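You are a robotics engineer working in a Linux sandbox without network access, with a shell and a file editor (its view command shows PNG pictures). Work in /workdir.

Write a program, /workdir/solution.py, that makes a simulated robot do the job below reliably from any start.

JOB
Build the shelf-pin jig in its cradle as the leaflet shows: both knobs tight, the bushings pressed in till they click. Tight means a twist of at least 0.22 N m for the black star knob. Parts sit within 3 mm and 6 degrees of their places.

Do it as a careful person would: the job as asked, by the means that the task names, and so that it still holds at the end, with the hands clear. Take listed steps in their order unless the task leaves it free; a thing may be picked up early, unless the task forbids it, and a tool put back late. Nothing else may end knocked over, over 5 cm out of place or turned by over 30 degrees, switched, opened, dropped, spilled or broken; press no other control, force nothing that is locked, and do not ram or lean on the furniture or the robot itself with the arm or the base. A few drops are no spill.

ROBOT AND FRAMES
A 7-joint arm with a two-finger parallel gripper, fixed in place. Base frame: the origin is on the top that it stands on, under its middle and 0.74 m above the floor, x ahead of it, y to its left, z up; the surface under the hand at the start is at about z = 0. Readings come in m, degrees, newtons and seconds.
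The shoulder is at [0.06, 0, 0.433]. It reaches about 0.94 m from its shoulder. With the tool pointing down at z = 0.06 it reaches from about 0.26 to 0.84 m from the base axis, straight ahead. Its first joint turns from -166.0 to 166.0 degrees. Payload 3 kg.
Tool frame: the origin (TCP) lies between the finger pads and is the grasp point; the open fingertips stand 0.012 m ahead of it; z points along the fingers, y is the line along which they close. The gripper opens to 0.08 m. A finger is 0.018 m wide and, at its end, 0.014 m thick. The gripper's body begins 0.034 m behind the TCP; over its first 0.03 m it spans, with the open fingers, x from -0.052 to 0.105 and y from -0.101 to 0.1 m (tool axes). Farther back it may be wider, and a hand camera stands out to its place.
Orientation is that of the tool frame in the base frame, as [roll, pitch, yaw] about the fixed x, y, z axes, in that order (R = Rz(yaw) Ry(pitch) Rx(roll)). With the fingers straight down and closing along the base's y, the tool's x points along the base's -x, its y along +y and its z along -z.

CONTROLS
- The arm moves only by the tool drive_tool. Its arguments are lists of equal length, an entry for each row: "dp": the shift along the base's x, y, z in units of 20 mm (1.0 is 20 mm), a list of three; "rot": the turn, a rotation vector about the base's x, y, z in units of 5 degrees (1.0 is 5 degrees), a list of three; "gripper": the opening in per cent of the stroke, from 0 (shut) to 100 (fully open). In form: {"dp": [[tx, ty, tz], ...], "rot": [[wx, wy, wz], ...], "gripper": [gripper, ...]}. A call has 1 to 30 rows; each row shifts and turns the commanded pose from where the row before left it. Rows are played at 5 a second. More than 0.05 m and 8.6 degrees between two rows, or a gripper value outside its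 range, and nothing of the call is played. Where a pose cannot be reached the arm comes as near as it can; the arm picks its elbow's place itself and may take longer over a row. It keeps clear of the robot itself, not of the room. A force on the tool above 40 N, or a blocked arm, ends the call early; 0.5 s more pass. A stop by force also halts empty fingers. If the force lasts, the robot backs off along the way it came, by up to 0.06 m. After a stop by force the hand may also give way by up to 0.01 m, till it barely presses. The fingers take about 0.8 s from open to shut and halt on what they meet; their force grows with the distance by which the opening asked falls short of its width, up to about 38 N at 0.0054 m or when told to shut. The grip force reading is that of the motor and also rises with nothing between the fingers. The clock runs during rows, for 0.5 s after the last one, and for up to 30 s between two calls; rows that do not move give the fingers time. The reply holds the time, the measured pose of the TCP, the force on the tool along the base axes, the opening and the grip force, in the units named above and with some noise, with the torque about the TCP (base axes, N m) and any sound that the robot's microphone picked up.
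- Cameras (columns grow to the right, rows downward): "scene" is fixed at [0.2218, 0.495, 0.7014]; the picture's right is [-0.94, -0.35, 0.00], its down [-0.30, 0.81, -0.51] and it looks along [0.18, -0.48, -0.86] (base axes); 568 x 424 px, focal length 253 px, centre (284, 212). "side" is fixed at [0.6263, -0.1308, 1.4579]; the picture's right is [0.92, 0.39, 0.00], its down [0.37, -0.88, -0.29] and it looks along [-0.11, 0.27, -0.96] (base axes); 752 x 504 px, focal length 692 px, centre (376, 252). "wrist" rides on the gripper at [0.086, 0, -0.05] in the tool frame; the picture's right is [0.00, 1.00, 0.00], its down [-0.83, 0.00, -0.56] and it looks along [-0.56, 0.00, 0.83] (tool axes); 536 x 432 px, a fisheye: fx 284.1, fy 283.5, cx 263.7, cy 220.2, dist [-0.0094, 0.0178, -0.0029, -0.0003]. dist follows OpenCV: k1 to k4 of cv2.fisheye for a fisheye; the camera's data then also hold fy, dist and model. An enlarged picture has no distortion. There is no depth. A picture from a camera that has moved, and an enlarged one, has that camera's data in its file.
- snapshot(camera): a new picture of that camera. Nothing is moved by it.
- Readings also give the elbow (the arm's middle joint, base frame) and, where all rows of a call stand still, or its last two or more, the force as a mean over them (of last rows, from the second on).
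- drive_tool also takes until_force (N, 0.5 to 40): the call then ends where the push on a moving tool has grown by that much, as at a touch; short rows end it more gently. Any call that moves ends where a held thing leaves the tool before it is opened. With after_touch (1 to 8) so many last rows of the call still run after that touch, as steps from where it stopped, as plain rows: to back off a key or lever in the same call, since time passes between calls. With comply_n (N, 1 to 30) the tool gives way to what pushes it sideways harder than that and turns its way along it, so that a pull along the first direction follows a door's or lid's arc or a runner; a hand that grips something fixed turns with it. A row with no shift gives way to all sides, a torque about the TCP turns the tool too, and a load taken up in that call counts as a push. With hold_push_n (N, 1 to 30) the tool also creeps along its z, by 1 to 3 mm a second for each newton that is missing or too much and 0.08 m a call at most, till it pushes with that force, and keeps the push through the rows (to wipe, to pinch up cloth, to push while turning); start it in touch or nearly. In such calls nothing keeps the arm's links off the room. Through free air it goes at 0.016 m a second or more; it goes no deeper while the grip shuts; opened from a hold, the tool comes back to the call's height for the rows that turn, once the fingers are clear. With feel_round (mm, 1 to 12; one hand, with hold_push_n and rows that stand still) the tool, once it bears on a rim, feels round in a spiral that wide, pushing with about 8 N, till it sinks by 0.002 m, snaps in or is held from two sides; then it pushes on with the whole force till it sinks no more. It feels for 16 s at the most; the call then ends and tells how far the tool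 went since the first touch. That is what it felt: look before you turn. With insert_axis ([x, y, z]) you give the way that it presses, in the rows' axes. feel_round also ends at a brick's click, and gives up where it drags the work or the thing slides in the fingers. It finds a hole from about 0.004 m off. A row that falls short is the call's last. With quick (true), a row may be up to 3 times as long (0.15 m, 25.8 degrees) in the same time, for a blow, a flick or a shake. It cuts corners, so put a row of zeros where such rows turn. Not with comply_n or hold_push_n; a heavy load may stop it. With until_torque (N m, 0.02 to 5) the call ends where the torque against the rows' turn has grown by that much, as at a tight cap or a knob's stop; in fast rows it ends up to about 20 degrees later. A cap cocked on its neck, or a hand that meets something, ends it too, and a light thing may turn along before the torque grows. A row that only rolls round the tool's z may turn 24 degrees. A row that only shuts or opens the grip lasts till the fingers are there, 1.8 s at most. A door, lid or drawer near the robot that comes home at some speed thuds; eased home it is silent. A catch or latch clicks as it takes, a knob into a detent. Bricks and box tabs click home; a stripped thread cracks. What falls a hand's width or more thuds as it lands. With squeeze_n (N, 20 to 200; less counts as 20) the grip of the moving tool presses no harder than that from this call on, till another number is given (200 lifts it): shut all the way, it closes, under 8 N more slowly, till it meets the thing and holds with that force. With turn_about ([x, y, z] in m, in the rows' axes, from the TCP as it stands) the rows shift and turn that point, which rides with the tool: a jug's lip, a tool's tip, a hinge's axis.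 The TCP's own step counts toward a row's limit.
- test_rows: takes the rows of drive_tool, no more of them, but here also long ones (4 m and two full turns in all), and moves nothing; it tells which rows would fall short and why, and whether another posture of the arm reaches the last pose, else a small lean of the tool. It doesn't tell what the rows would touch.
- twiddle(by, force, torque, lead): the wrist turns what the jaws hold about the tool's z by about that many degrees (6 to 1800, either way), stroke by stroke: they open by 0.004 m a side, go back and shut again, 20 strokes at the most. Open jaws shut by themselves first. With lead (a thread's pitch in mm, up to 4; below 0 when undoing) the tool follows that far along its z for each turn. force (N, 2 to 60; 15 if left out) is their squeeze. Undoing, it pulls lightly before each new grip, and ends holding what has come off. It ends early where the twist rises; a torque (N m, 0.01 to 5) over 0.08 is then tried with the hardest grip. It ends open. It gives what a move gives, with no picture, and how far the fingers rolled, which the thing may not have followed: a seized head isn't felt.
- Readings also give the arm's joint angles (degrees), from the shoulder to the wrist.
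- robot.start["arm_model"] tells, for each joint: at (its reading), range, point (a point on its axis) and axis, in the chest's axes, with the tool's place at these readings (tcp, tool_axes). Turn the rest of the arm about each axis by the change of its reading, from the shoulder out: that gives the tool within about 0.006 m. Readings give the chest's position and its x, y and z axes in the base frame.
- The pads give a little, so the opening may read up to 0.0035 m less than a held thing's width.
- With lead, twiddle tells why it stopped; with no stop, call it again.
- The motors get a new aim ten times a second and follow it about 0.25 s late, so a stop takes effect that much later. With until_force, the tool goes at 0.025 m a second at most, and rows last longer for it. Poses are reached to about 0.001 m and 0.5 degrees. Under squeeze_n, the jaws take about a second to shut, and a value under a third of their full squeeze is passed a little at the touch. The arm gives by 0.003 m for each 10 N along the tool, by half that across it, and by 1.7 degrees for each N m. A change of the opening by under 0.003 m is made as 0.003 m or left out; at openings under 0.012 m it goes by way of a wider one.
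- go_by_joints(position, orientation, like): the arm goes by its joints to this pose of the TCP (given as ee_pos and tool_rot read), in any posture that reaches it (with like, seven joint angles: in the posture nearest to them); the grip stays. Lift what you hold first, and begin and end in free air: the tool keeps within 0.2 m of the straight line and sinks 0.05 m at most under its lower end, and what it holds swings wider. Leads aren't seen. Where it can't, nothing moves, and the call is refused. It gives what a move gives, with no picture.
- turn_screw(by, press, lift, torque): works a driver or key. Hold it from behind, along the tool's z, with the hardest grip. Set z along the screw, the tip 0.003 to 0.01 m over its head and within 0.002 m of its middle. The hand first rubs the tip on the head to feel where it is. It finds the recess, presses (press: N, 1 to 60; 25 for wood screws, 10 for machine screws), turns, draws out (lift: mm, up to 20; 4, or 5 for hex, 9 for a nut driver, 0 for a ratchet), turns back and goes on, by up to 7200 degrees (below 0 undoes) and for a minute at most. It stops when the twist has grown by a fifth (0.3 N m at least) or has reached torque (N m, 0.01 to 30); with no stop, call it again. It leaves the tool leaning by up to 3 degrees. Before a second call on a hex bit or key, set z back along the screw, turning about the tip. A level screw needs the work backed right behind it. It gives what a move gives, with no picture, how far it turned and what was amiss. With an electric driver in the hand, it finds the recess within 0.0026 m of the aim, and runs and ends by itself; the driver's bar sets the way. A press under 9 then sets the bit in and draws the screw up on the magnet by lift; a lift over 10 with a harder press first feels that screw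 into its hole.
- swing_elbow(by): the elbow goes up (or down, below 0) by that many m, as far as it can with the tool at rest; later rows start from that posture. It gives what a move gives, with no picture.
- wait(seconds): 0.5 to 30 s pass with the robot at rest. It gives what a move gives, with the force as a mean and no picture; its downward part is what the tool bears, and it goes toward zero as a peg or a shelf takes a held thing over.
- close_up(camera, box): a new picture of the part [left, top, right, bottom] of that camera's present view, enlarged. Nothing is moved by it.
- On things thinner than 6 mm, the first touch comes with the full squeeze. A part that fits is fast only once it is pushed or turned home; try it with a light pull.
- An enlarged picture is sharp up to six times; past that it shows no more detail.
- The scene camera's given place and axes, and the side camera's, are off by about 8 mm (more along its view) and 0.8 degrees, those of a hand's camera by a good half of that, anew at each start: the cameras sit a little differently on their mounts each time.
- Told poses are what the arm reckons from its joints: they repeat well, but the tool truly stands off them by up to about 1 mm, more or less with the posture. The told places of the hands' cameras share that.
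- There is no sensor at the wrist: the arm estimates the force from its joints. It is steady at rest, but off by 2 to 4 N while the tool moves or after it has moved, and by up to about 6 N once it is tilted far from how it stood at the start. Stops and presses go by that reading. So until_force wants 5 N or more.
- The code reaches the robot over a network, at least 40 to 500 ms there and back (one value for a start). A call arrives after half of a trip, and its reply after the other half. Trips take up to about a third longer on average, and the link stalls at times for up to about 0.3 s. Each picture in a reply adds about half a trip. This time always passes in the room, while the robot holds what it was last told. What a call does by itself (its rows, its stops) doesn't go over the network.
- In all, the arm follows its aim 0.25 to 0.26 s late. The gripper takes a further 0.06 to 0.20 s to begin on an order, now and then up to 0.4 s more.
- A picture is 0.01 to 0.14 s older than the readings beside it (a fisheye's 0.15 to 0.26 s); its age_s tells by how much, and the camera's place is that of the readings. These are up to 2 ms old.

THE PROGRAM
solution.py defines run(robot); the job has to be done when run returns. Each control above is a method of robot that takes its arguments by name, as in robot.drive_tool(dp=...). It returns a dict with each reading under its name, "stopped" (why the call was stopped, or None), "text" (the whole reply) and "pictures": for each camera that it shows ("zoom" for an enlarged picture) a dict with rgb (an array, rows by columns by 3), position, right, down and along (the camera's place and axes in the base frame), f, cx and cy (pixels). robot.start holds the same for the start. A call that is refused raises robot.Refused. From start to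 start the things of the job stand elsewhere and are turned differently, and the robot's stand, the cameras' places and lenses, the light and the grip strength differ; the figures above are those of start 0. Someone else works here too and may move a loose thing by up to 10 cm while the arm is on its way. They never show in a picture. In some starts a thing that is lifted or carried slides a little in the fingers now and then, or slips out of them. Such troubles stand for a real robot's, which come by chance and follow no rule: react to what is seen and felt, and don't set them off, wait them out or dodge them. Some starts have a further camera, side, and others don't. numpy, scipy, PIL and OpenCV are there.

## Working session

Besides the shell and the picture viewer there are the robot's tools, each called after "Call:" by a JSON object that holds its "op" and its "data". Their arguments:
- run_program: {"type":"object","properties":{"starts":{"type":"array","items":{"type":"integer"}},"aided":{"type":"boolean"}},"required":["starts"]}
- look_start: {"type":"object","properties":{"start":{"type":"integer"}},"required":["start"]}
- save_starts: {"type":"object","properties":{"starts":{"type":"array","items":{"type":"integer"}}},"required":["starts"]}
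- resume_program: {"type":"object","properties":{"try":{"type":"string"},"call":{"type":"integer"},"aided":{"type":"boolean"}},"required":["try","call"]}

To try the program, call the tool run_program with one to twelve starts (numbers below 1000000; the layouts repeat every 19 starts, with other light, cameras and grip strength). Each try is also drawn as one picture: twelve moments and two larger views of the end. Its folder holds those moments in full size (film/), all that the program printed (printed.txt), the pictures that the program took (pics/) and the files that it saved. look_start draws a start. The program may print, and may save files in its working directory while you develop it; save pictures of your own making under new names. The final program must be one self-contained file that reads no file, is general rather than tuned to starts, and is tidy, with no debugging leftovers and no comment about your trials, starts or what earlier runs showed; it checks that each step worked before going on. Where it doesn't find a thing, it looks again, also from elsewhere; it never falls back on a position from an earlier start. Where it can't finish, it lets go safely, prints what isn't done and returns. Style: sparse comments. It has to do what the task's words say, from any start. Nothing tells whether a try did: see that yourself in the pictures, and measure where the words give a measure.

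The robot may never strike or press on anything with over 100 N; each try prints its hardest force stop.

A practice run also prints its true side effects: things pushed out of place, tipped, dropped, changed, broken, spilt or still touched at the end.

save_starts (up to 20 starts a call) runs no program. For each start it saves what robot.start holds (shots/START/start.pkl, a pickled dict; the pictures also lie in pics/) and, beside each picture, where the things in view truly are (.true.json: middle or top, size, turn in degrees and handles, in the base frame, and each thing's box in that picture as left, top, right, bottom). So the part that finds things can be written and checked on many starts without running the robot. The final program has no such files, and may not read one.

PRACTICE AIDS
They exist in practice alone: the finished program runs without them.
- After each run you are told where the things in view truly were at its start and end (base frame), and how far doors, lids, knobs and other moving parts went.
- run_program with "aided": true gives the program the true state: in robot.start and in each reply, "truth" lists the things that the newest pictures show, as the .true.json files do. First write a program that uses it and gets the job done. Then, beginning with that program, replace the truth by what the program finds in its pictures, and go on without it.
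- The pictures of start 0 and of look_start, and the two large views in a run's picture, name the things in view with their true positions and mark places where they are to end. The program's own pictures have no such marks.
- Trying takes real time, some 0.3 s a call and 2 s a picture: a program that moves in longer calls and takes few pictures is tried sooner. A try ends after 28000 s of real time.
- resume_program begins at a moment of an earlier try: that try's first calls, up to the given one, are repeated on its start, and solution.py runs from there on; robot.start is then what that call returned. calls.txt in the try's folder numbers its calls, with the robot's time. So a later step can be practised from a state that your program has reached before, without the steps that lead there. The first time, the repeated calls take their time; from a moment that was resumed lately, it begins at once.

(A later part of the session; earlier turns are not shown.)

Call:
{"op": "run_program", "data": {"starts": [3,4,9,10,11,12,13,18]}}

```text
start 3: the program ran to its end; ended at 1302 s after 804 calls; force stops 0; side effects: none; picture: runs/025_start3/film.png
truly, at the start (base frame, m): studded maple fence middle [0.603, 0.079, 0.027], turned 65.0 degrees; blue guide plate middle [0.337, -0.219, 0.014], turned -31.0 degrees; red index pin middle [0.4, 0.3, 0.018], turned 88.0 degrees; white nylon washer middle [0.405, -0.019, 0.029], turned -130.0 degrees; white nylon washer middle [0.447, -0.054, 0.029], turned -130.0 degrees; steel drill bushing middle [0.766, 0.216, 0.011], turned 131.0 degrees; steel drill bushing middle [0.541, 0.372, 0.011], turned 172.0 degrees; steel drill bushing middle [0.671, 0.256, 0.011], turned -25.0 degrees; steel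 drill bushing middle [0.498, 0.4, 0.011], turned -32.0 degrees; steel drill bushing middle [0.531, 0.31, 0.011], turned 168.0 degrees; black star knob middle [0.485, 0.183, 0.023], turned -27.0 degrees; black star knob middle [0.42, 0.032, 0.025], turned 141.0 degrees; bushing holder middle [0.693, 0.388, 0.009], turned -130.0 degrees; knob holder middle [0.371, 0.01, 0.017], turned -130.0 degrees; jig leaflet middle [0.753, -0.057, 0.133], turned -131.0 degrees
truly, at the end (base frame, m): studded maple fence middle [0.535, 0.169, 0.039], turned 50.0 degrees; blue guide plate middle [0.521, 0.181, 0.044], turned -130.0 degrees; red index pin middle [0.456, 0.131, 0.055], turned 4.0 degrees; white nylon washer middle [0.61, 0.26, 0.053], turned -72.0 degrees; white nylon washer middle [0.458, 0.078, 0.053], turned -40.0 degrees; steel drill bushing middle [0.518, 0.204, 0.049], turned 85.0 degrees; steel drill bushing middle [0.539, 0.229, 0.049], turned 139.0 degrees; steel drill bushing middle [0.477, 0.155, 0.049], turned 37.0 degrees; steel drill bushing middle [0.56, 0.253, 0.049], turned -47.0 degrees; steel drill bushing middle [0.498, 0.18, 0.049], turned 126.0 degrees; black star knob middle [0.46, 0.078, 0.067], turned -64.0 degrees; black star knob middle [0.611, 0.261, 0.067], turned 51.0 degrees; knob holder middle [0.371, 0.01, 0.017], turned -130.0 degrees; jig leaflet middle [0.753, -0.057, 0.133], turned -131.0 degrees; plate rest middle [0.298, -0.116, 0.006], turned -129.0 degrees
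The jig is built.

start 4: the program ran to its end; ended at 1353 s after 903 calls; force stops 1, the hardest at 43 N; side effects: none; picture: runs/025_start4/film.png
truly, at the start (base frame, m): studded maple fence middle [0.44, 0.286, 0.027], turned -13.0 degrees; blue guide plate middle [0.84, 0.154, 0.018], turned 98.0 degrees; red index pin middle [0.302, 0.091, 0.018], turned -149.0 degrees; white nylon washer middle [0.697, 0.246, 0.029], turned 0.0 degrees; white nylon washer middle [0.696, 0.301, 0.029], turned 0.0 degrees; steel drill bushing middle [0.074, 0.249, 0.011], turned 149.0 degrees; steel drill bushing middle [0.437, 0.125, 0.011], turned -39.0 degrees; steel drill bushing middle [0.237, -0.05, 0.011], turned -99.0 degrees; steel drill bushing middle [0.151, 0.299, 0.011], turned 63.0 degrees; steel drill bushing middle [0.397, 0.36, 0.011], turned 163.0 degrees; black star knob middle [0.602, 0.109, 0.011], turned 15.0 degrees; black star knob middle [0.612, 0.161, 0.013], turned -52.0 degrees; jig leaflet middle [0.429, 0.499, 0.133], turned -4.0 degrees; bushing holder middle [0.159, 0.186, 0.009], turned -1.0 degrees
truly, at the end (base frame, m): studded maple fence middle [0.429, 0.201, 0.039], turned 0.0 degrees; blue guide plate middle [0.429, 0.184, 0.044], turned 0.0 degrees; red index pin middle [0.509, 0.167, 0.055], turned 128.0 degrees; white nylon washer middle [0.311, 0.202, 0.053], turned -26.0 degrees; white nylon washer middle [0.546, 0.201, 0.053], turned 0.0 degrees; steel drill bushing middle [0.445, 0.167, 0.049], turned 57.0 degrees; steel drill bushing middle [0.349, 0.167, 0.049], turned -21.0 degrees; steel drill bushing middle [0.413, 0.167, 0.049], turned 98.0 degrees; steel drill bushing middle [0.381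, 0.167, 0.049], turned -44.0 degrees; steel drill bushing middle [0.477, 0.167, 0.049], turned 113.0 degrees; black star knob middle [0.546, 0.2, 0.067], turned -148.0 degrees; black star knob middle [0.311, 0.201, 0.067], turned -91.0 degrees; knob holder middle [0.697, 0.201, 0.017], turned 0.0 degrees; jig leaflet middle [0.429, 0.499, 0.133], turned -4.0 degrees; plate rest middle [0.84, 0.154, 0.006], turned 8.0 degrees
The jig is built.

start 9: the program ran to its end; ended at 1390 s after 818 calls; force stops 3, the hardest at 44 N; side effects: none; picture: runs/025_start9/film.png
truly, at the start (base frame, m): studded maple fence middle [0.438, -0.046, 0.027], turned -135.0 degrees; blue guide plate middle [0.077, -0.267, 0.018], turned -64.0 degrees; red index pin middle [0.383, 0.156, 0.018], turned -103.0 degrees; white nylon washer middle [0.223, -0.203, 0.029], turned -138.0 degrees; white nylon washer middle [0.26, -0.244, 0.029], turned -138.0 degrees; steel drill bushing middle [0.512, 0.28, 0.01], turned 48.0 degrees; steel drill bushing middle [0.742, 0.135, 0.011], turned -32.0 degrees; steel drill bushing middle [0.557, 0.389, 0.011], turned 86.0 degrees; steel drill bushing middle [0.651, 0.281, 0.011], turned -104.0 degrees; steel drill bushing middle [0.353, 0.272, 0.011], turned 78.0 degrees; black star knob middle [0.217, -0.104, 0.011], turned -64.0 degrees; black star knob middle [0.272, 0.023, 0.011], turned 35.0 degrees; jig leaflet middle [0.597, -0.185, 0.133], turned -133.0 degrees; knob holder middle [0.193, -0.169, 0.017], turned -138.0 degrees; bushing holder middle [0.579, 0.186, 0.009], turned -133.0 degrees
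truly, at the end (base frame, m): studded maple fence middle [0.396, -0.004, 0.039], turned -139.0 degrees; blue guide plate middle [0.384, 0.008, 0.044], turned -139.0 degrees; red index pin middle [0.312, -0.032, 0.055], turned -34.0 degrees; white nylon washer middle [0.484, 0.073, 0.053], turned -78.0 degrees; white nylon washer middle [0.307, -0.082, 0.053], turned -39.0 degrees; steel drill bushing middle [0.433, 0.074, 0.049], turned -9.0 degrees; steel drill bushing middle [0.409, 0.053, 0.049], turned 10.0 degrees; steel drill bushing middle [0.361, 0.011, 0.049], turned 75.0 degrees; steel drill bushing middle [0.385, 0.032, 0.049], turned -172.0 degrees; steel drill bushing middle [0.336, -0.01, 0.049], turned 34.0 degrees; black star knob middle [0.307, -0.083, 0.067], turned -102.0 degrees; black star knob middle [0.486, 0.074, 0.067], turned 16.0 degrees; jig leaflet middle [0.597, -0.185, 0.133], turned -133.0 degrees; knob holder middle [0.193, -0.169, 0.017], turned -138.0 degrees; bushing holder middle [0.579, 0.186, 0.009], turned -133.0 degrees
The jig is built.

start 10: the program ran to its end; ended at 1239 s after 749 calls; force stops 0; side effects: none; picture: runs/025_start10/film.png
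truly, at the start (base frame, m): studded maple fence middle [0.389, -0.377, 0.027], turned -88.0 degrees; blue guide plate middle [0.279, -0.788, 0.018], turned 19.0 degrees; red index pin middle [0.414, -0.162, 0.018], turned 98.0 degrees; white nylon washer middle [0.302, -0.649, 0.029], turned -93.0 degrees; white nylon washer middle [0.357, -0.652, 0.029], turned -93.0 degrees; steel drill bushing middle [0.43, -0.212, 0.011], turned -64.0 degrees; steel drill bushing middle [0.077, -0.205, 0.011], turned -91.0 degrees; steel drill bushing middle [0.459, -0.485, 0.011], turned -28.0 degrees; steel drill bushing middle [0.271, -0.235, 0.011], turned 45.0 degrees; steel drill bushing middle [0.433, -0.058, 0.011], turned 156.0 degrees; black star knob middle [0.178, -0.513, 0.011], turned 14.0 degrees; black star knob middle [0.306, -0.353, 0.023], turned 153.0 degrees; bushing holder middle [0.28, -0.148, 0.009], turned -85.0 degrees
truly, at the end (base frame, m): studded maple fence middle [0.321, -0.416, 0.039], turned -85.0 degrees; blue guide plate middle [0.303, -0.419, 0.044], turned -85.0 degrees; red index pin middle [0.294, -0.5, 0.055], turned 119.0 degrees; white nylon washer middle [0.311, -0.299, 0.053], turned -75.0 degrees; white nylon washer middle [0.331, -0.533, 0.053], turned -85.0 degrees; steel drill bushing middle [0.288, -0.436, 0.049], turned -32.0 degrees; steel drill bushing middle [0.285, -0.404, 0.049], turned 49.0 degrees; steel drill bushing middle [0.279, -0.341, 0.049], turned -71.0 degrees; steel drill bushing middle [0.282, -0.372, 0.049], turned 40.0 degrees; steel drill bushing middle [0.291, -0.468, 0.049], turned 48.0 degrees; black star knob middle [0.332, -0.534, 0.067], turned 5.0 degrees; black star knob middle [0.31,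 -0.298, 0.067], turned 155.0 degrees; knob holder middle [0.257, -0.645, 0.017], turned -92.0 degrees; jig leaflet middle [0.633, -0.436, 0.133], turned -93.0 degrees; plate rest middle [0.279, -0.788, 0.006], turned -71.0 degrees
The jig is built.

start 11: the program ran to its end; ended at 1179 s after 819 calls; force stops 1, the hardest at 40 N; side effects: none; picture: runs/025_start11/film.png
truly, at the start (base frame, m): studded maple fence middle [0.349, -0.268, 0.027], turned -171.0 degrees; blue guide plate middle [-0.048, -0.326, 0.018], turned -74.0 degrees; red index pin middle [0.481, -0.112, 0.018], turned -177.0 degrees; white nylon washer middle [0.121, -0.282, 0.029], turned 177.0 degrees; white nylon washer middle [0.118, -0.337, 0.029], turned 177.0 degrees; steel drill bushing middle [0.571, -0.056, 0.011], turned -7.0 degrees; steel drill bushing middle [0.438, -0.338, 0.011], turned 96.0 degrees; steel drill bushing middle [0.742, -0.228, 0.011], turned -45.0 degrees; steel drill bushing middle [0.419, -0.113, 0.011], turned -51.0 degrees; steel drill bushing middle [0.532, -0.213, 0.011], turned 136.0 degrees; black star knob middle [0.177, -0.176, 0.022], turned -5.0 degrees; black star knob middle [0.3, -0.166, 0.023], turned 132.0 degrees; bushing holder middle [0.622, -0.185, 0.009], turned -180.0 degrees; jig leaflet middle [0.341, -0.516, 0.133], turned -176.0 degrees
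truly, at the end (base frame, m): studded maple fence middle [0.351, -0.203, 0.039], turned -180.0 degrees; blue guide plate middle [0.351, -0.186, 0.044], turned -180.0 degrees; red index pin middle [0.272, -0.169, 0.055], turned 90.0 degrees; white nylon washer middle [0.233, -0.204, 0.053], turned -177.0 degrees; white nylon washer middle [0.469, -0.203, 0.053], turned -120.0 degrees; steel drill bushing middle [0.335, -0.169, 0.049], turned -118.0 degrees; steel drill bushing middle [0.303, -0.169, 0.049], turned 112.0 degrees; steel drill bushing middle [0.431, -0.168, 0.049], turned 4.0 degrees; steel drill bushing middle [0.399, -0.168, 0.049], turned -124.0 degrees; steel drill bushing middle [0.367, -0.169, 0.049], turned 89.0 degrees; black star knob middle [0.235, -0.204, 0.067], turned -14.0 degrees; black star knob middle [0.469, -0.202, 0.067], turned 123.0 degrees; knob holder middle [0.123, -0.237, 0.017], turned 177.0 degrees; jig leaflet middle [0.341, -0.516, 0.133], turned -176.0 degrees; bushing holder middle [0.622, -0.185, 0.009], turned -180.0 degrees; plate rest middle [-0.001, -0.275, 0.006], turned 163.0 degrees
The jig is built.

start 12: the program ran to its end; ended at 1441 s after 856 calls; force stops 1, the hardest at 40 N; side effects: none; picture: runs/025_start12/film.png
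truly, at the start (base frame, m): studded maple fence middle [0.614, 0.071, 0.027], turned -158.0 degrees; blue guide plate middle [0.242, -0.111, 0.018], turned -41.0 degrees; red index pin middle [0.585, 0.342, 0.018], turned -145.0 degrees; white nylon washer middle [0.353, -0.024, 0.029], turned -134.0 degrees; white nylon washer middle [0.393, -0.062, 0.029], turned -134.0 degrees; steel drill bushing middle [0.71, 0.234, 0.011], turned -163.0 degrees; steel drill bushing middle [0.46, 0.211, 0.01], turned 53.0 degrees; steel drill bushing middle [0.845, 0.289, 0.011], turned -120.0 degrees; steel drill bushing middle [0.515, 0.285, 0.011], turned 86.0 degrees; steel drill bushing middle [0.567, 0.467, 0.011], turned 127.0 degrees; black star knob middle [0.342, 0.079, 0.014], turned 24.0 degrees; black star knob middle [0.377, 0.125, 0.017], turned -44.0 degrees; bushing holder middle [0.709, 0.38, 0.009], turned -132.0 degrees; knob holder middle [0.32, 0.007, 0.017], turned -134.0 degrees
truly, at the end (base frame, m): studded maple fence middle [0.543, 0.166, 0.039], turned -132.0 degrees; blue guide plate middle [0.53, 0.178, 0.044], turned -132.0 degrees; red index pin middle [0.464, 0.129, 0.055], turned 143.0 degrees; white nylon washer middle [0.464, 0.077, 0.053], turned -72.0 degrees; white nylon washer middle [0.622, 0.253, 0.053], turned -101.0 degrees; steel drill bushing middle [0.507, 0.177, 0.049], turned 158.0 degrees; steel drill bushing middle [0.549, 0.225, 0.049], turned 80.0 degrees; steel drill bushing middle [0.486, 0.153, 0.049], turned -145.0 degrees; steel drill bushing middle [0.571, 0.249, 0.049], turned 94.0 degrees; steel drill bushing middle [0.528, 0.201, 0.049], turned 64.0 degrees; black star knob middle [0.465, 0.078, 0.067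], turned 42.0 degrees; black star knob middle [0.622, 0.253, 0.067], turned -17.0 degrees; knob holder middle [0.32, 0.007, 0.017], turned -134.0 degrees; jig leaflet middle [0.705, -0.126, 0.133], turned -133.0 degrees; plate rest middle [0.242, -0.111, 0.006], turned -131.0 degrees
The jig is built.

start 13: the program ran to its end; ended at 2477 s after 1466 calls; force stops 2, the hardest at 45 N; side effects: none; picture: runs/025_start13/film.png
truly, at the start (base frame, m): studded maple fence middle [0.451, 0.112, 0.027], turned 143.0 degrees; blue guide plate middle [0.627, -0.288, 0.018], turned 17.0 degrees; red index pin middle [0.247, 0.153, 0.018], turned 59.0 degrees; white nylon washer middle [0.513, -0.136, 0.029], turned -40.0 degrees; white nylon washer middle [0.549, -0.094, 0.029], turned -40.0 degrees; steel drill bushing middle [0.242, -0.108, 0.011], turned 60.0 degrees; steel drill bushing middle [0.255, 0.347, 0.011], turned 50.0 degrees; steel drill bushing middle [0.292, 0.199, 0.011], turned 97.0 degrees; steel drill bushing middle [0.177, 0.049, 0.011], turned -130.0 degrees; steel drill bushing middle [0.33, 0.167, 0.009], turned 168.0 degrees; black star knob middle [0.36, -0.076, 0.011], turned -165.0 degrees; black star knob middle [0.269, 0.022, 0.011], turned -153.0 degrees; jig leaflet middle [0.552, 0.31, 0.133], turned -42.0 degrees; knob holder middle [0.484, -0.171, 0.017], turned -40.0 degrees; bushing holder middle [0.175, 0.217, 0.009], turned -43.0 degrees
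truly, at the end (base frame, m): studded maple fence middle [0.385, 0.047, 0.039], turned 137.0 degrees; blue guide plate middle [0.373, 0.034, 0.044], turned -43.0 degrees; red index pin middle [0.247, 0.153, 0.018], turned 59.0 degrees; white nylon washer middle [0.299, 0.127, 0.053], turned -95.0 degrees; white nylon washer middle [0.472, -0.033, 0.053], turned -40.0 degrees; steel drill bushing middle [0.35, 0.033, 0.049], turned -126.0 degrees; steel drill bushing middle [0.326, 0.054, 0.049], turned 17.0 degrees; steel drill bushing middle [0.373, 0.011, 0.049], turned 82.0 degrees; steel drill bushing middle [0.177, 0.049, 0.011], turned -130.0 degrees; steel drill bushing middle [0.303, 0.076, 0.049], turned 140.0 degrees; black star knob middle [0.298, 0.126, 0.067], turned -140.0 degrees; black star knob middle [0.473, -0.032, 0.067], turned 67.0 degrees; jig leaflet middle [0.552, 0.31, 0.133], turned -42.0 degrees; bushing holder middle [0.175, 0.217, 0.009], turned -43.0 degrees; knob holder middle [0.484, -0.171, 0.017], turned -40.0 degrees
Not done: bushing 5, click 5, index pin.

start 18: the program ran to its end; ended at 1224 s after 787 calls; force stops 0; side effects: none; picture: runs/025_start18/film.png
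truly, at the start (base frame, m): studded maple fence middle [0.435, 0.002, 0.027], turned 55.0 degrees; blue guide plate middle [0.171, -0.259, 0.018], turned -26.0 degrees; red index pin middle [0.691, 0.175, 0.018], turned -50.0 degrees; white nylon washer middle [0.299, -0.19, 0.029], turned -125.0 degrees; white nylon washer middle [0.344, -0.221, 0.029], turned -125.0 degrees; steel drill bushing middle [0.609, 0.106, 0.011], turned 113.0 degrees; steel drill bushing middle [0.332, 0.198, 0.011], turned -103.0 degrees; steel drill bushing middle [0.687, 0.355, 0.011], turned -133.0 degrees; steel drill bushing middle [0.335, 0.131, 0.011], turned 31.0 degrees; steel drill bushing middle [0.439, 0.243, 0.011], turned -52.0 degrees; black star knob middle [0.222, 0.13, 0.011], turned -152.0 degrees; black star knob middle [0.389, 0.068, 0.023], turned 4.0 degrees; knob holder middle [0.262, -0.164, 0.017], turned -125.0 degrees; jig leaflet middle [0.676, -0.071, 0.133], turned -133.0 degrees; plate rest middle [0.171, -0.259, 0.006], turned -116.0 degrees
truly, at the end (base frame, m): studded maple fence middle [0.408, 0.068, 0.039], turned 50.0 degrees; blue guide plate middle [0.394, 0.079, 0.044], turned -130.0 degrees; red index pin middle [0.329, 0.029, 0.055], turned 76.0 degrees; white nylon washer middle [0.483, 0.158, 0.053], turned 16.0 degrees; white nylon washer middle [0.332, -0.023, 0.053], turned -99.0 degrees; steel drill bushing middle [0.433, 0.151, 0.049], turned 160.0 degrees; steel drill bushing middle [0.392, 0.102, 0.049], turned -76.0 degrees; steel drill bushing middle [0.35, 0.054, 0.049], turned 151.0 degrees; steel drill bushing middle [0.371, 0.078, 0.049], turned -43.0 degrees; steel drill bushing middle [0.412, 0.127, 0.049], turned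 -117.0 degrees; black star knob middle [0.483, 0.159, 0.067], turned 131.0 degrees; black star knob middle [0.333, -0.023, 0.067], turned -21.0 degrees; jig leaflet middle [0.676, -0.071, 0.133], turned -133.0 degrees; knob holder middle [0.262, -0.164, 0.017], turned -125.0 degrees; bushing holder middle [0.568, 0.286, 0.009], turned -130.0 degrees
The jig is built.
```

```bash
cd /workdir; ls; wc -l src/*.py; ls runs 2>/dev/null | tail -12; cat dev/sum.sh; cat dev/lg.sh
```

```text
build.py
dev
e1.py
ed.py
he0.npy
m1.png
m2.png
m3.png
m4.png
mont.py
ortho.py
pics
runs
shots
show.py
solution.py
src
start0
truth.py
   145 src/a_geometry.py
    85 src/b_arm_model.py
   287 src/c_vision.py
   241 src/d_shapes.py
   188 src/e_scene.py
   140 src/e_z_parts.py
   234 src/f_arm.py
   213 src/g_survey.py
   336 src/h_handling.py
   335 src/i_job.py
  2204 total
024_start12
024_start18
024_start2
024_start20
025_start10
025_start11
025_start12
025_start13
025_start18
025_start3
025_start4
025_start9
#!/bin/bash
# sum.sh runprefix : short summary of each try
for d in /workdir/runs/$1*; do echo "== $(basename $d) $(grep -c DONE $d/log.txt) done"; grep -h "TROUBLE\|Error\|REFUSED\|felt\|passed its limit\|blocked\|thud\|crack" $d/log.txt | cut -c1-${2:-150} | uniq -f3 | head -${3:-12}; done
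#!/bin/bash
# lg.sh run from to [width] [file]
awk -v a=$2 -v b=$3 '{n=substr($1,3)+0} n>=a && n<=b' /workdir/runs/$1/${5:-log}.txt | grep -v "gone\|noticed" | sed 's/; the commanded pose[^[]*//; s/stopped in row/row/; s/drive_tool //; s/  */ /g' | cut -c1-${4:-170}
```

```bash
cd /workdir; dev/sum.sh 025 170 14
```

```text
== 025_start10 18 done
== 025_start11 18 done
[c487 801s v119] TROUBLE the fingers missed the bushing
[c539 855s v133]    drive_tool {'until_force': 33} [ 431.9 -168.    72.6] F [-1.5 -2.2 -0.1] w 0 stopped in row 12: the force on the tool passed its limit at 40 N (the re
[c677 1019s v165] TROUBLE the bushing slipped out of the fingers
[c751 1095s v185] REFUSED go_by_joints it found no way there; nothing moved [   9.   33.  -56.  152. -106.  -28.   89.] [ 0.3  -0.17  0.14]
== 025_start12 18 done
[c110 173s v33] REFUSED go_by_joints it found no way there; nothing moved [ -6.  26.  16. 139.  46.   3.   4.] [0.56 0.05 0.14]
[c234 352s v67]    drive_tool  [338.9  80.3  22.7] F [1.  2.3 0.3] w 21.7 stopped in row 1: the force on the tool passed its limit at 40 N (the readings are from after th
[c807 1373s v194]   felt [ 0.25 -1.59 -1.07]
== 025_start13 15 done
[c80 140s v23]   felt [-2.81  0.16  0.05]
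[c162 259s v47] TROUBLE the washer has turned in the fingers
[c393 701s v98] REFUSED go_by_joints it found no way there; nothing moved [-15.  15.  16. 154.  46.   2. -75.] [ 0.47 -0.03  0.16]
[c509 999s v122] TROUBLE the fingers missed the bushing
[c678 1246s v159]    drive_tool {'until_force': 33} [349.4  33.7  72.5] F [-1.5  2.3  0.8] w 0 stopped in row 11: the force on the tool passed its limit at 45 N (the read
[c792 1418s v183]    drive_tool {'until_force': 33} [373.   11.1  72.5] F [1.  1.4 3.4] w 0 stopped in row 10: the force on the tool passed its limit at 40 N (the reading
[c860 1522s v187] TROUBLE there is no room for the hand
== 025_start18 19 done
== 025_start3 18 done
[c110 182s v31]   felt [-0.85 -0.07 -0.91]
[c431 717s v109] TROUBLE the fingers missed the knob
== 025_start4 18 done
[c644 994s v155]    drive_tool {'until_force': 33} [380.1 166.8  72.5] F [0.2 0.8 3.3] w 0.5 stopped in row 11: the force on the tool passed its limit at 43 N (the readin
== 025_start9 18 done
[c123 201s v33] REFUSED go_by_joints it found no way there; nothing moved [  -5.   17.   -4.  163.  -43.   -1. -187.] [0.38 0.01 0.12]
[c577 1063s v133]    drive_tool {'until_force': 33} [409.4  51.9  72.8] F [-0.7 -0.9 -0.2] w 0 stopped in row 10: the force on the tool passed its limit at 40 N (the read
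[c622 1122s v143]    drive_tool {'until_force': 33} [383.5  33.   72.9] F [-0.6 -0.4  0.5] w 0 stopped in row 10: the force on the tool passed its limit at 44 N (the read
[c687 1210s v158] TROUBLE the fingers missed the bushing
[c720 1251s v168] REFUSED go_by_joints it found no way there; nothing moved [  62.   41.  -16.  119.  -77.   33. -101.] [0.49 0.36 0.1 ]
[c776 1334s v179]    drive_tool {'until_force': 33} [336.8 -10.7  72.4] F [ 0.3 -0.6  1. ] w 0.1 stopped in row 12: the force on the tool passed its limit at 40 N (the re
```

```bash
cd /workdir; cat src/h_handling.py
```

```text
# ---------------------------------------------------------------- taking and putting

def upright_pitch(axis):
    """The tool's pitch at which an axis, given in the tool's frame, stands upright."""
    return np.degrees(np.arctan2(axis[0], -axis[2]))


def ready(load):
    """Whether a part is held so that it can be built in."""
    axis = load.pose.axis
    if load.shape is PIN:
        return abs(axis[1]) < 0.1 and -38 < upright_pitch(axis) < 66
    return angle(axis, -UP) < (10 if isinstance(load.shape, Turned) else 4)


def squared(shape, held, width):
    """A part's pose in the tool's frame once the pads have closed on it to that width."""
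    side, height = (held.axis, shape.grip_height) if isinstance(shape, Turned) else (held.R[:, 1], 0)

    def misfit(aim):
        across = shape.points @ (swing(side, aim) @ held.R)[1]
        return abs(np.ptp(across) - width - 1.5 * MM) / MM + angle(side, aim) / 10

    axes = swing(side, min((side + 1e-6) * [[0, 1, 0], [1, 0, 1]], key=misfit)) @ held.R
    return Pose(axes, (held(UP * height) - axes[:, 2] * height) * [1, 0, 1])


def as_it_lies(pose):
    """A bar's pose with the side that is up counted as its top."""
    return min((pose.turned(about(0, roll)) for roll in range(0, 360, 90)), key=lambda turned: turned.tilt)


def fallen(shape, pose):
    return shape in (FENCE, PLATE) and pose.tilt > 45 and as_it_lies(pose).tilt < 3


def round_grasps(thing):
    """Ways (cost, tool pose) to take a small part; those that let it be set upright come first."""
    shape, pose = thing.shape, thing.pose
    point = pose(UP * shape.grip_height)
    first = bearing(pose.axis) if 10 < pose.tilt < 170 else pose.yaw
    for yaw, pitch in itertools.product(first + np.arange(0, 360, 9), (*either_way(12, 22), -28, 32, 40, 47)):
        axes = tool_axes(yaw, pitch)
        held = axes.T @ pose.R
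        needed = upright_pitch(held[:, 2])
        reached = np.clip(needed, -30, 64 if shape is PIN else 48)
        cost = (abs(needed - reached) / 3 + (abs(pitch) + abs(reached)) / 25 + abs(held[1, 2]) * 25
                + 3 * (not ready(Thing(shape, Pose(held, point)))))
        if shape is KNOB:
            cost += 0.5 * abs(np.sin(np.radians(5 * bearing(held[1]))))
        for rise, aside, across in itertools.product((0, 1.5, 3, 5, 7), either_way(3), either_way(4.5)):
            x, y, z = np.array([aside, across, shape.grip_depth / MM]) - axes[2] * rise
            if abs(x) < 6.5 and -5 < z < 11.1:
                yield cost + rise / 4 + abs(aside) / 3 + abs(across), Pose(axes, point - axes @ [x, y, z] * MM)


def bar_grasps(thing):
    """Ways (cost, tool pose) to take the fence or the plate across its width."""
    shape, pose = thing.shape, as_it_lies(thing.pose)
    for yaw, along, pitch, lean, rise in itertools.product(
            (0, 180), either_way(12, 25, 40, 60), (*either_way(12, 25), 38), either_way(8, 12, 16, 21), (0, 2, -3, -6)):
        axes = pose.R @ tool_axes(yaw, pitch, lean)
        point = pose([along * MM, 0, shape.grip_height + rise * MM])
        loss = rise + shape.width / MM / 2 * np.tan(np.radians(abs(lean)))
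        cost = abs(along) / 12 + abs(pitch) / 8 + abs(lean) / 3 + 3 * bool(pitch or lean) + abs(loss) / 2
        if loss < 6.5:
            yield cost, Pose(axes, point - axes[:, 2] * shape.grip_depth)


def rolling_ways(pose):
    """Ways for the tool that roll the fence, which lies on its side, up by a stud."""
    ground = level(*pose.p[:2], pose.p[2] - 11 * MM, bearing(pose.axis))
    for y, pitch in itertools.product(FENCE.studs, (44, 36)):
        grasp = Pose(tool_axes(0, pitch), np.array([48, 0, 17]) * MM)
        yield [(ground @ level(-13 * MM, y * MM, 0)).turned(about(1, -roll)) @ grasp
               for roll in np.linspace(0, pitch + 35, 25)]


def tumbling_ways(pose):
    """Ways for the tool that stand the upturned plate on end and lay it down on its other face.

    On the way down, the plate pivots between the pads."""
    for yaw, pitch in itertools.product((0, 180), (40, 28)):
        ground, way = level(*pose.p, pose.yaw + yaw), []
        for rise in range(0, 181, 3):
            foot = np.array([np.interp(rise, [0, 90], [-138, 138]), 0, np.interp(rise, [90, 110], [2.5, 1])])
            axes = tool_axes(0, np.interp(rise, [0, 114, 170], [pitch, pitch - 114, 0]))
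            way.append(ground @ Pose(axes, (foot + about(1, -rise) @ [262, 0, 0]) * MM - axes @ [-4 * MM, 0, 7 * MM]))
        yield way


class Handler:
    """Takes parts, puts them down, and brings them over their places."""

    def __init__(self, arm, lookout):
        self.arm, self.lookout, self.scene = arm, lookout, arm.scene
        self.setbacks, self.dice = 0, np.random.default_rng(0)

    def whim(self):
        """A cost that varies the choices once a step keeps failing."""
        return self.dice.random() * max(0, self.setbacks - 1)

    def approach(self, options, body, ignore=(), height=0.065):
        """Goes to hover over the best of the options (cost, tool pose), and returns that pose."""
        arm, scene = self.arm, self.scene

        def hover(tool):
            return tool.moved((UP if arm.load else -tool.axis) * height)

        def surcharge(tool):
            balls = placed(body, tool)
            if scene.clearance(balls, ignore, 2 * MM) < 0.8 * MM or np.min(balls[:, 2] - balls[:, 3]) < 0.8 * MM:
                return None
            joints = arm.posture(tool)
            if joints is None or arm.posture(hover(tool), joints, 1) is None:
                return None
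            gap = arm.least_gap(body, [hover(tool), tool], ignore) / MM
            return None if gap < 0.8 else 6 / gap + strain(joints) / 2 + abs(joints - arm.joints).max() / 200

        for tool in itertools.islice(cheapest([(cost + self.whim(), tool) for cost, tool in options], surcharge), 12):
            if (arm.travel(hover(tool), arm.posture(hover(tool), arm.posture(tool), 1))
                    and arm.can_follow(arm.straight(tool, 0.2))):
                return tool
        raise NoRoom("there is no room for the hand")

    def reach_round(self, thing):
        """Brings the open fingers round the part."""
        arm, shape = self.arm, thing.shape
        small = isinstance(shape, Turned)
        arm.withdraw()
        arm.grip(shape.width + (12 if small and thing.pose.tilt < 10 else 16) * MM)
        tool = self.approach((round_grasps if small else bar_grasps)(thing), hand(arm.opening, shape.width), [thing])
        LOG("grasp", thing, "tool", tool, arm.joints)
        arm.stay()
        view = arm.close_up(thing.pose.p, 35 * MM) if small else arm.snapshot()
        found = fit(shape, thing.pose, [view], [4, 2, 1], [3, 3, 0.3, 0, 0, 1])
        LOG("last look", found)
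        if found.score < 0.36:
            self.lookout.notice(arm.snapshot())
            raise Trouble(f"the {shape.name} is not where it was")
        tool = found.pose @ thing.pose.inverse() @ tool
        thing.pose = found.pose
        self.close_in(tool)

    def close_in(self, tool):
        arm = self.arm
        if arm.move(tool.moved(-20 * MM * tool.axis), 0.025, rest=0, until_force=9):
            arm.move(tool, 0.012, until_force=7)
        if norm(arm.pose.p - tool.p) > 3 * MM:
            raise Trouble("the fingers did not get round the part")

    def take(self, thing):
        arm, shape = self.arm, thing.shape
        self.reach_round(thing)
        opening = arm.opening
        held = arm.pose.inverse() @ thing.pose
        arm.grip(0)
        LOG("gripped", arm.width / MM, held)
        if not EMPTY < arm.width < shape.width + 8 * MM:
            arm.grip(opening)
            raise Trouble(f"the fingers missed the {shape.name}")
        self.scene.forget(thing)
        arm.load = Thing(shape, squared(shape, held, arm.width))
        arm.withdraw()
        self.check_hold()

    def check_hold(self):
        """Sees how the part lies in the fingers now."""
        arm, shape = self.arm, self.arm.load.shape
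        arm.stay()
        small = isinstance(shape, Turned)
        view = arm.close_up(arm.pose(UP * 8 * MM), 28 * MM) if small else arm.snapshot()
        view.told = arm.eye.told_mount
        before, guesses = arm.load.pose, []

        def weighed(found):
            pushed_in = max(0, (before.p - found.pose.p)[2] / MM - 2)
            return Fit(found.pose, found.score - angle(found.pose.axis, before.axis) / 300 - pushed_in / 30)

        for pitch, slide in itertools.product(either_way(6, 13, 25) if small else either_way(4), (0, 4, 8)):
            start = Pose(about(1, pitch), UP * slide * MM) @ before
            slack = [2, 1, 2, 1, 4, 8] if small else [2, 0.2, 2, 0.7, 4, 0]
            guesses.append(weighed(fit(shape, start, [view], [4, 2, 1], slack, view_slack=0)))
        slack = [1, 1, 1, 0.25, 4, 4] if small else [1, 0.2, 1, 0.25, 4, 0]
        found = weighed(fit(shape, best_of(guesses).pose, [view], [1, 0.7, 0.5], slack, view_slack=0))
        LOG("in hand", found, found.pose.axis, arm.width / MM)
        if found.score > 0.3:
            arm.load.pose = found.pose

    def release(self, by=10 * MM):
        """Opens the fingers; the part is part of the scene again."""
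        arm = self.arm
        thing = self.scene.add(arm.load.shape, arm.pose @ arm.load.pose)
        arm.load = None
        arm.grip(arm.width + by)
        return thing

    def stance(self):
        """The tool's pose over the origin that sets the held part down most nearly upright."""
        load, body, options = self.arm.load, hand(self.arm.width, self.arm.width + 12 * MM), []
        for pitch, lean in itertools.product(range(-40, 56), range(-21, 22, 3)):
            tool = Pose(tool_axes(0, pitch, lean), np.zeros(3))
            part_low, hand_low = (np.min(balls[:, :3] @ tool.R[2] - balls[:, 3]) for balls in (load.balls, body))
            fall = max(0, part_low - hand_low + 1.5 * MM)
            part = tool @ load.pose if isinstance(load.shape, Turned) else as_it_lies(tool @ load.pose)
            cost = part.tilt / 3 + fall / MM / 2 + abs(pitch) / 60 + abs(lean) / 10
            options.append((cost, tool.lifted(fall - part_low)))
        return min(options, key=lambda option: option[0])[1]

    def awkwardness(self, spot, ignore=()):
        """How far a place on the table is from easy reach, and how crowded."""
        free = self.scene.clearance(np.array([[*spot[:2], 0.01, 0], [*spot[:2], 0.15, 0.08]]), ignore, 0.13)
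        return 8 * abs(norm(spot) - 0.52) + 200 * max(0, norm(spot) - 0.75) - 50 * free

    def drag(self, thing):
        """Draws a part that can't be gripped to a handier place, under the shut fingertips."""
        arm, scene, balls, body = self.arm, self.scene, thing.balls, hand(0)

        def hindrance(step):
            swept = np.concatenate([balls + [*step[:2] * share, 4 * MM, 0] for share in (0.3, 0.6, 1)])
            return (self.awkwardness(thing.pose.p + step, [thing, *scene.all(REST)])
                    - scene.clearance(swept, [thing], 2 * MM) / MM)

        shift, options = min(35 * MM * heading(np.arange(0, 360, 15)), key=hindrance), []
        for x, y in itertools.product(either_way(40, 80), either_way(18)):
            if x == y == 0 or not isinstance(thing.shape, Turned) and thing.shape.contains(np.array([x, y, 0]) * MM):
                point = thing.pose([x * MM, y * MM, 0])
                point[2] = balls[norm(balls[:, :2] - point[:2]) < 20 * MM, 2].max()
                for yaw, pitch in itertools.product(range(0, 360, 15), (0, -25, 20, 33, 45)):
                    axes = tool_axes(yaw, pitch)
                    tool = Pose(axes, point - axes @ [-9 * np.sign(pitch), 0, 12] * MM)
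                    if scene.clearance(placed(body, tool.moved(shift)), [thing], 3 * MM) > 2 * MM:
                        options.append(((abs(x) + abs(y) + abs(pitch)) / 20, tool))
        arm.grip(0)
        tool = self.approach(options, body, [thing])
        LOG("drag", thing, shift / MM, tool, arm.joints)
        arm.move(tool.moved(-8 * MM * tool.axis), 0.025, until_force=9)
        arm.move(tool.moved(8 * MM * tool.axis), 0.005, until_force=6)
        arm.move(arm.pose.moved(shift), 0.012, hold_push_n=8, insert_axis=[0, 0, -1])
        thing.pose = thing.pose.moved(shift / 2)

    def park(self):
        """Sets the held part down on a free, handy piece of the table."""
        arm, scene, stance = self.arm, self.scene, self.stance()
        body = np.r_[hand(arm.width, arm.width + 12 * MM), placed(arm.load.balls, Pose(np.eye(3), stance.R[2] * MM))]
        options = []
        for spot in self.lookout.spots(0.1) * [1, 1, 0]:
            cost = self.awkwardness(spot)
            for yaw in range(0, 360, 30) if 0.33 < norm(spot) < 0.72 and cost < -1 else ():
                tool = level(*spot, yaw) @ stance
                part = placed(arm.load.balls, tool)
                if scene.on_table(part[:, :3], 0.04).all():
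                    options.append((cost + 2 * norm(spot - arm.pose.p) - 200 * scene.clearance(part), tool))
        if fallen(arm.load.shape, stance @ arm.load.pose):
            roomy = (option for option in sorted(options, key=lambda option: option[0])[:900:3]
                     if any(self.turning_ways(Thing(arm.load.shape, option[1] @ arm.load.pose))))
            options = list(itertools.islice(roomy, 6)) or options
        tool = self.approach(options, body)
        LOG("park", tool, tool @ arm.load.pose)
        arm.stay()
        self.lookout.notice(arm.snapshot())
        if scene.clearance(placed(body, tool)) < 3 * MM:
            raise Trouble("the place for setting down is taken")
        arm.move(tool.lifted(0.04), rest=0)
        if arm.move(tool.lifted(8 * MM), 0.02, rest=0, until_force=8):
            arm.move(tool.lifted(-1 * MM), 0.006, until_force=6)
        thing = self.release(12 * MM)
        arm.withdraw()
        return thing

    def turning_ways(self, thing):
        """Yields the clear ways that turn the fallen fence or plate right side up, each with its first posture."""
        body = hand(thing.shape.turning_width, thing.shape.turning_width + 16 * MM)
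        for way in (rolling_ways if thing.shape is FENCE else tumbling_ways)(thing.pose):
            way = [way[0].moved(-0.06 * way[0].axis), *way]
            if all(self.scene.clearance(placed(body, tool), [thing]) > 8 * MM for tool in way):
                joints = self.arm.posture_along(way)
                if joints is not None:
                    yield way, joints

    def turn_up(self, thing):
        """Turns the fallen part where it lies; tells whether there was room."""
        arm, width = self.arm, thing.shape.turning_width
        arm.withdraw()
        arm.grip(width + 16 * MM)
        for (hover, grasp, *way), joints in self.turning_ways(thing):
            if arm.travel(hover, joints) and arm.can_follow([grasp, *way]):
                LOG("turn up", grasp, arm.joints)
                self.close_in(grasp)
                arm.grip(0)
                LOG("gripped", arm.width / MM)
                if abs(arm.width - width) < 4 * MM:
                    arm.follow(way)
                arm.grip(width + 16 * MM)
                return True
        return False

    def choose(self, shape):
        """A part of that shape, freshly looked at."""
        if not isinstance(shape, Turned):
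            return self.lookout.locate(shape)[0]

        def promise(thing):
            return (-4 * thing.chance(shape) - 3 * self.scene.on_plate(thing) + (thing.pose.tilt > 10)
                    + norm(thing.pose.p - self.arm.pose.p) + self.whim())

        for _ in range(12):
            if not self.lookout.candidates(shape):
                self.lookout.search(shape)
            point = min(self.lookout.candidates(shape), key=promise).pose.p
            self.lookout.inspect(point)
            near = [thing for thing in self.lookout.candidates(shape)
                    if not thing.guesses and norm(thing.pose.p - point) < 0.06]
            if near:
                return min(near, key=promise)
        raise Trouble(f"no {shape.name} was found")

    def fetch(self, shape):
        """Ends holding such a part, ready to be built in."""
        arm = self.arm
        for _ in range(6):
            if arm.load and not (arm.load.shape is shape and ready(arm.load)):
                self.park()
            if not arm.load:
                thing = self.choose(shape)
                if fallen(shape, thing.pose) and self.turn_up(thing):
                    continue
                try:
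                    self.take(thing)
                except NoRoom:
                    self.drag(thing)
            if arm.load and ready(arm.load):
                return
        raise Trouble(f"the {shape.name} could not be set upright")
```

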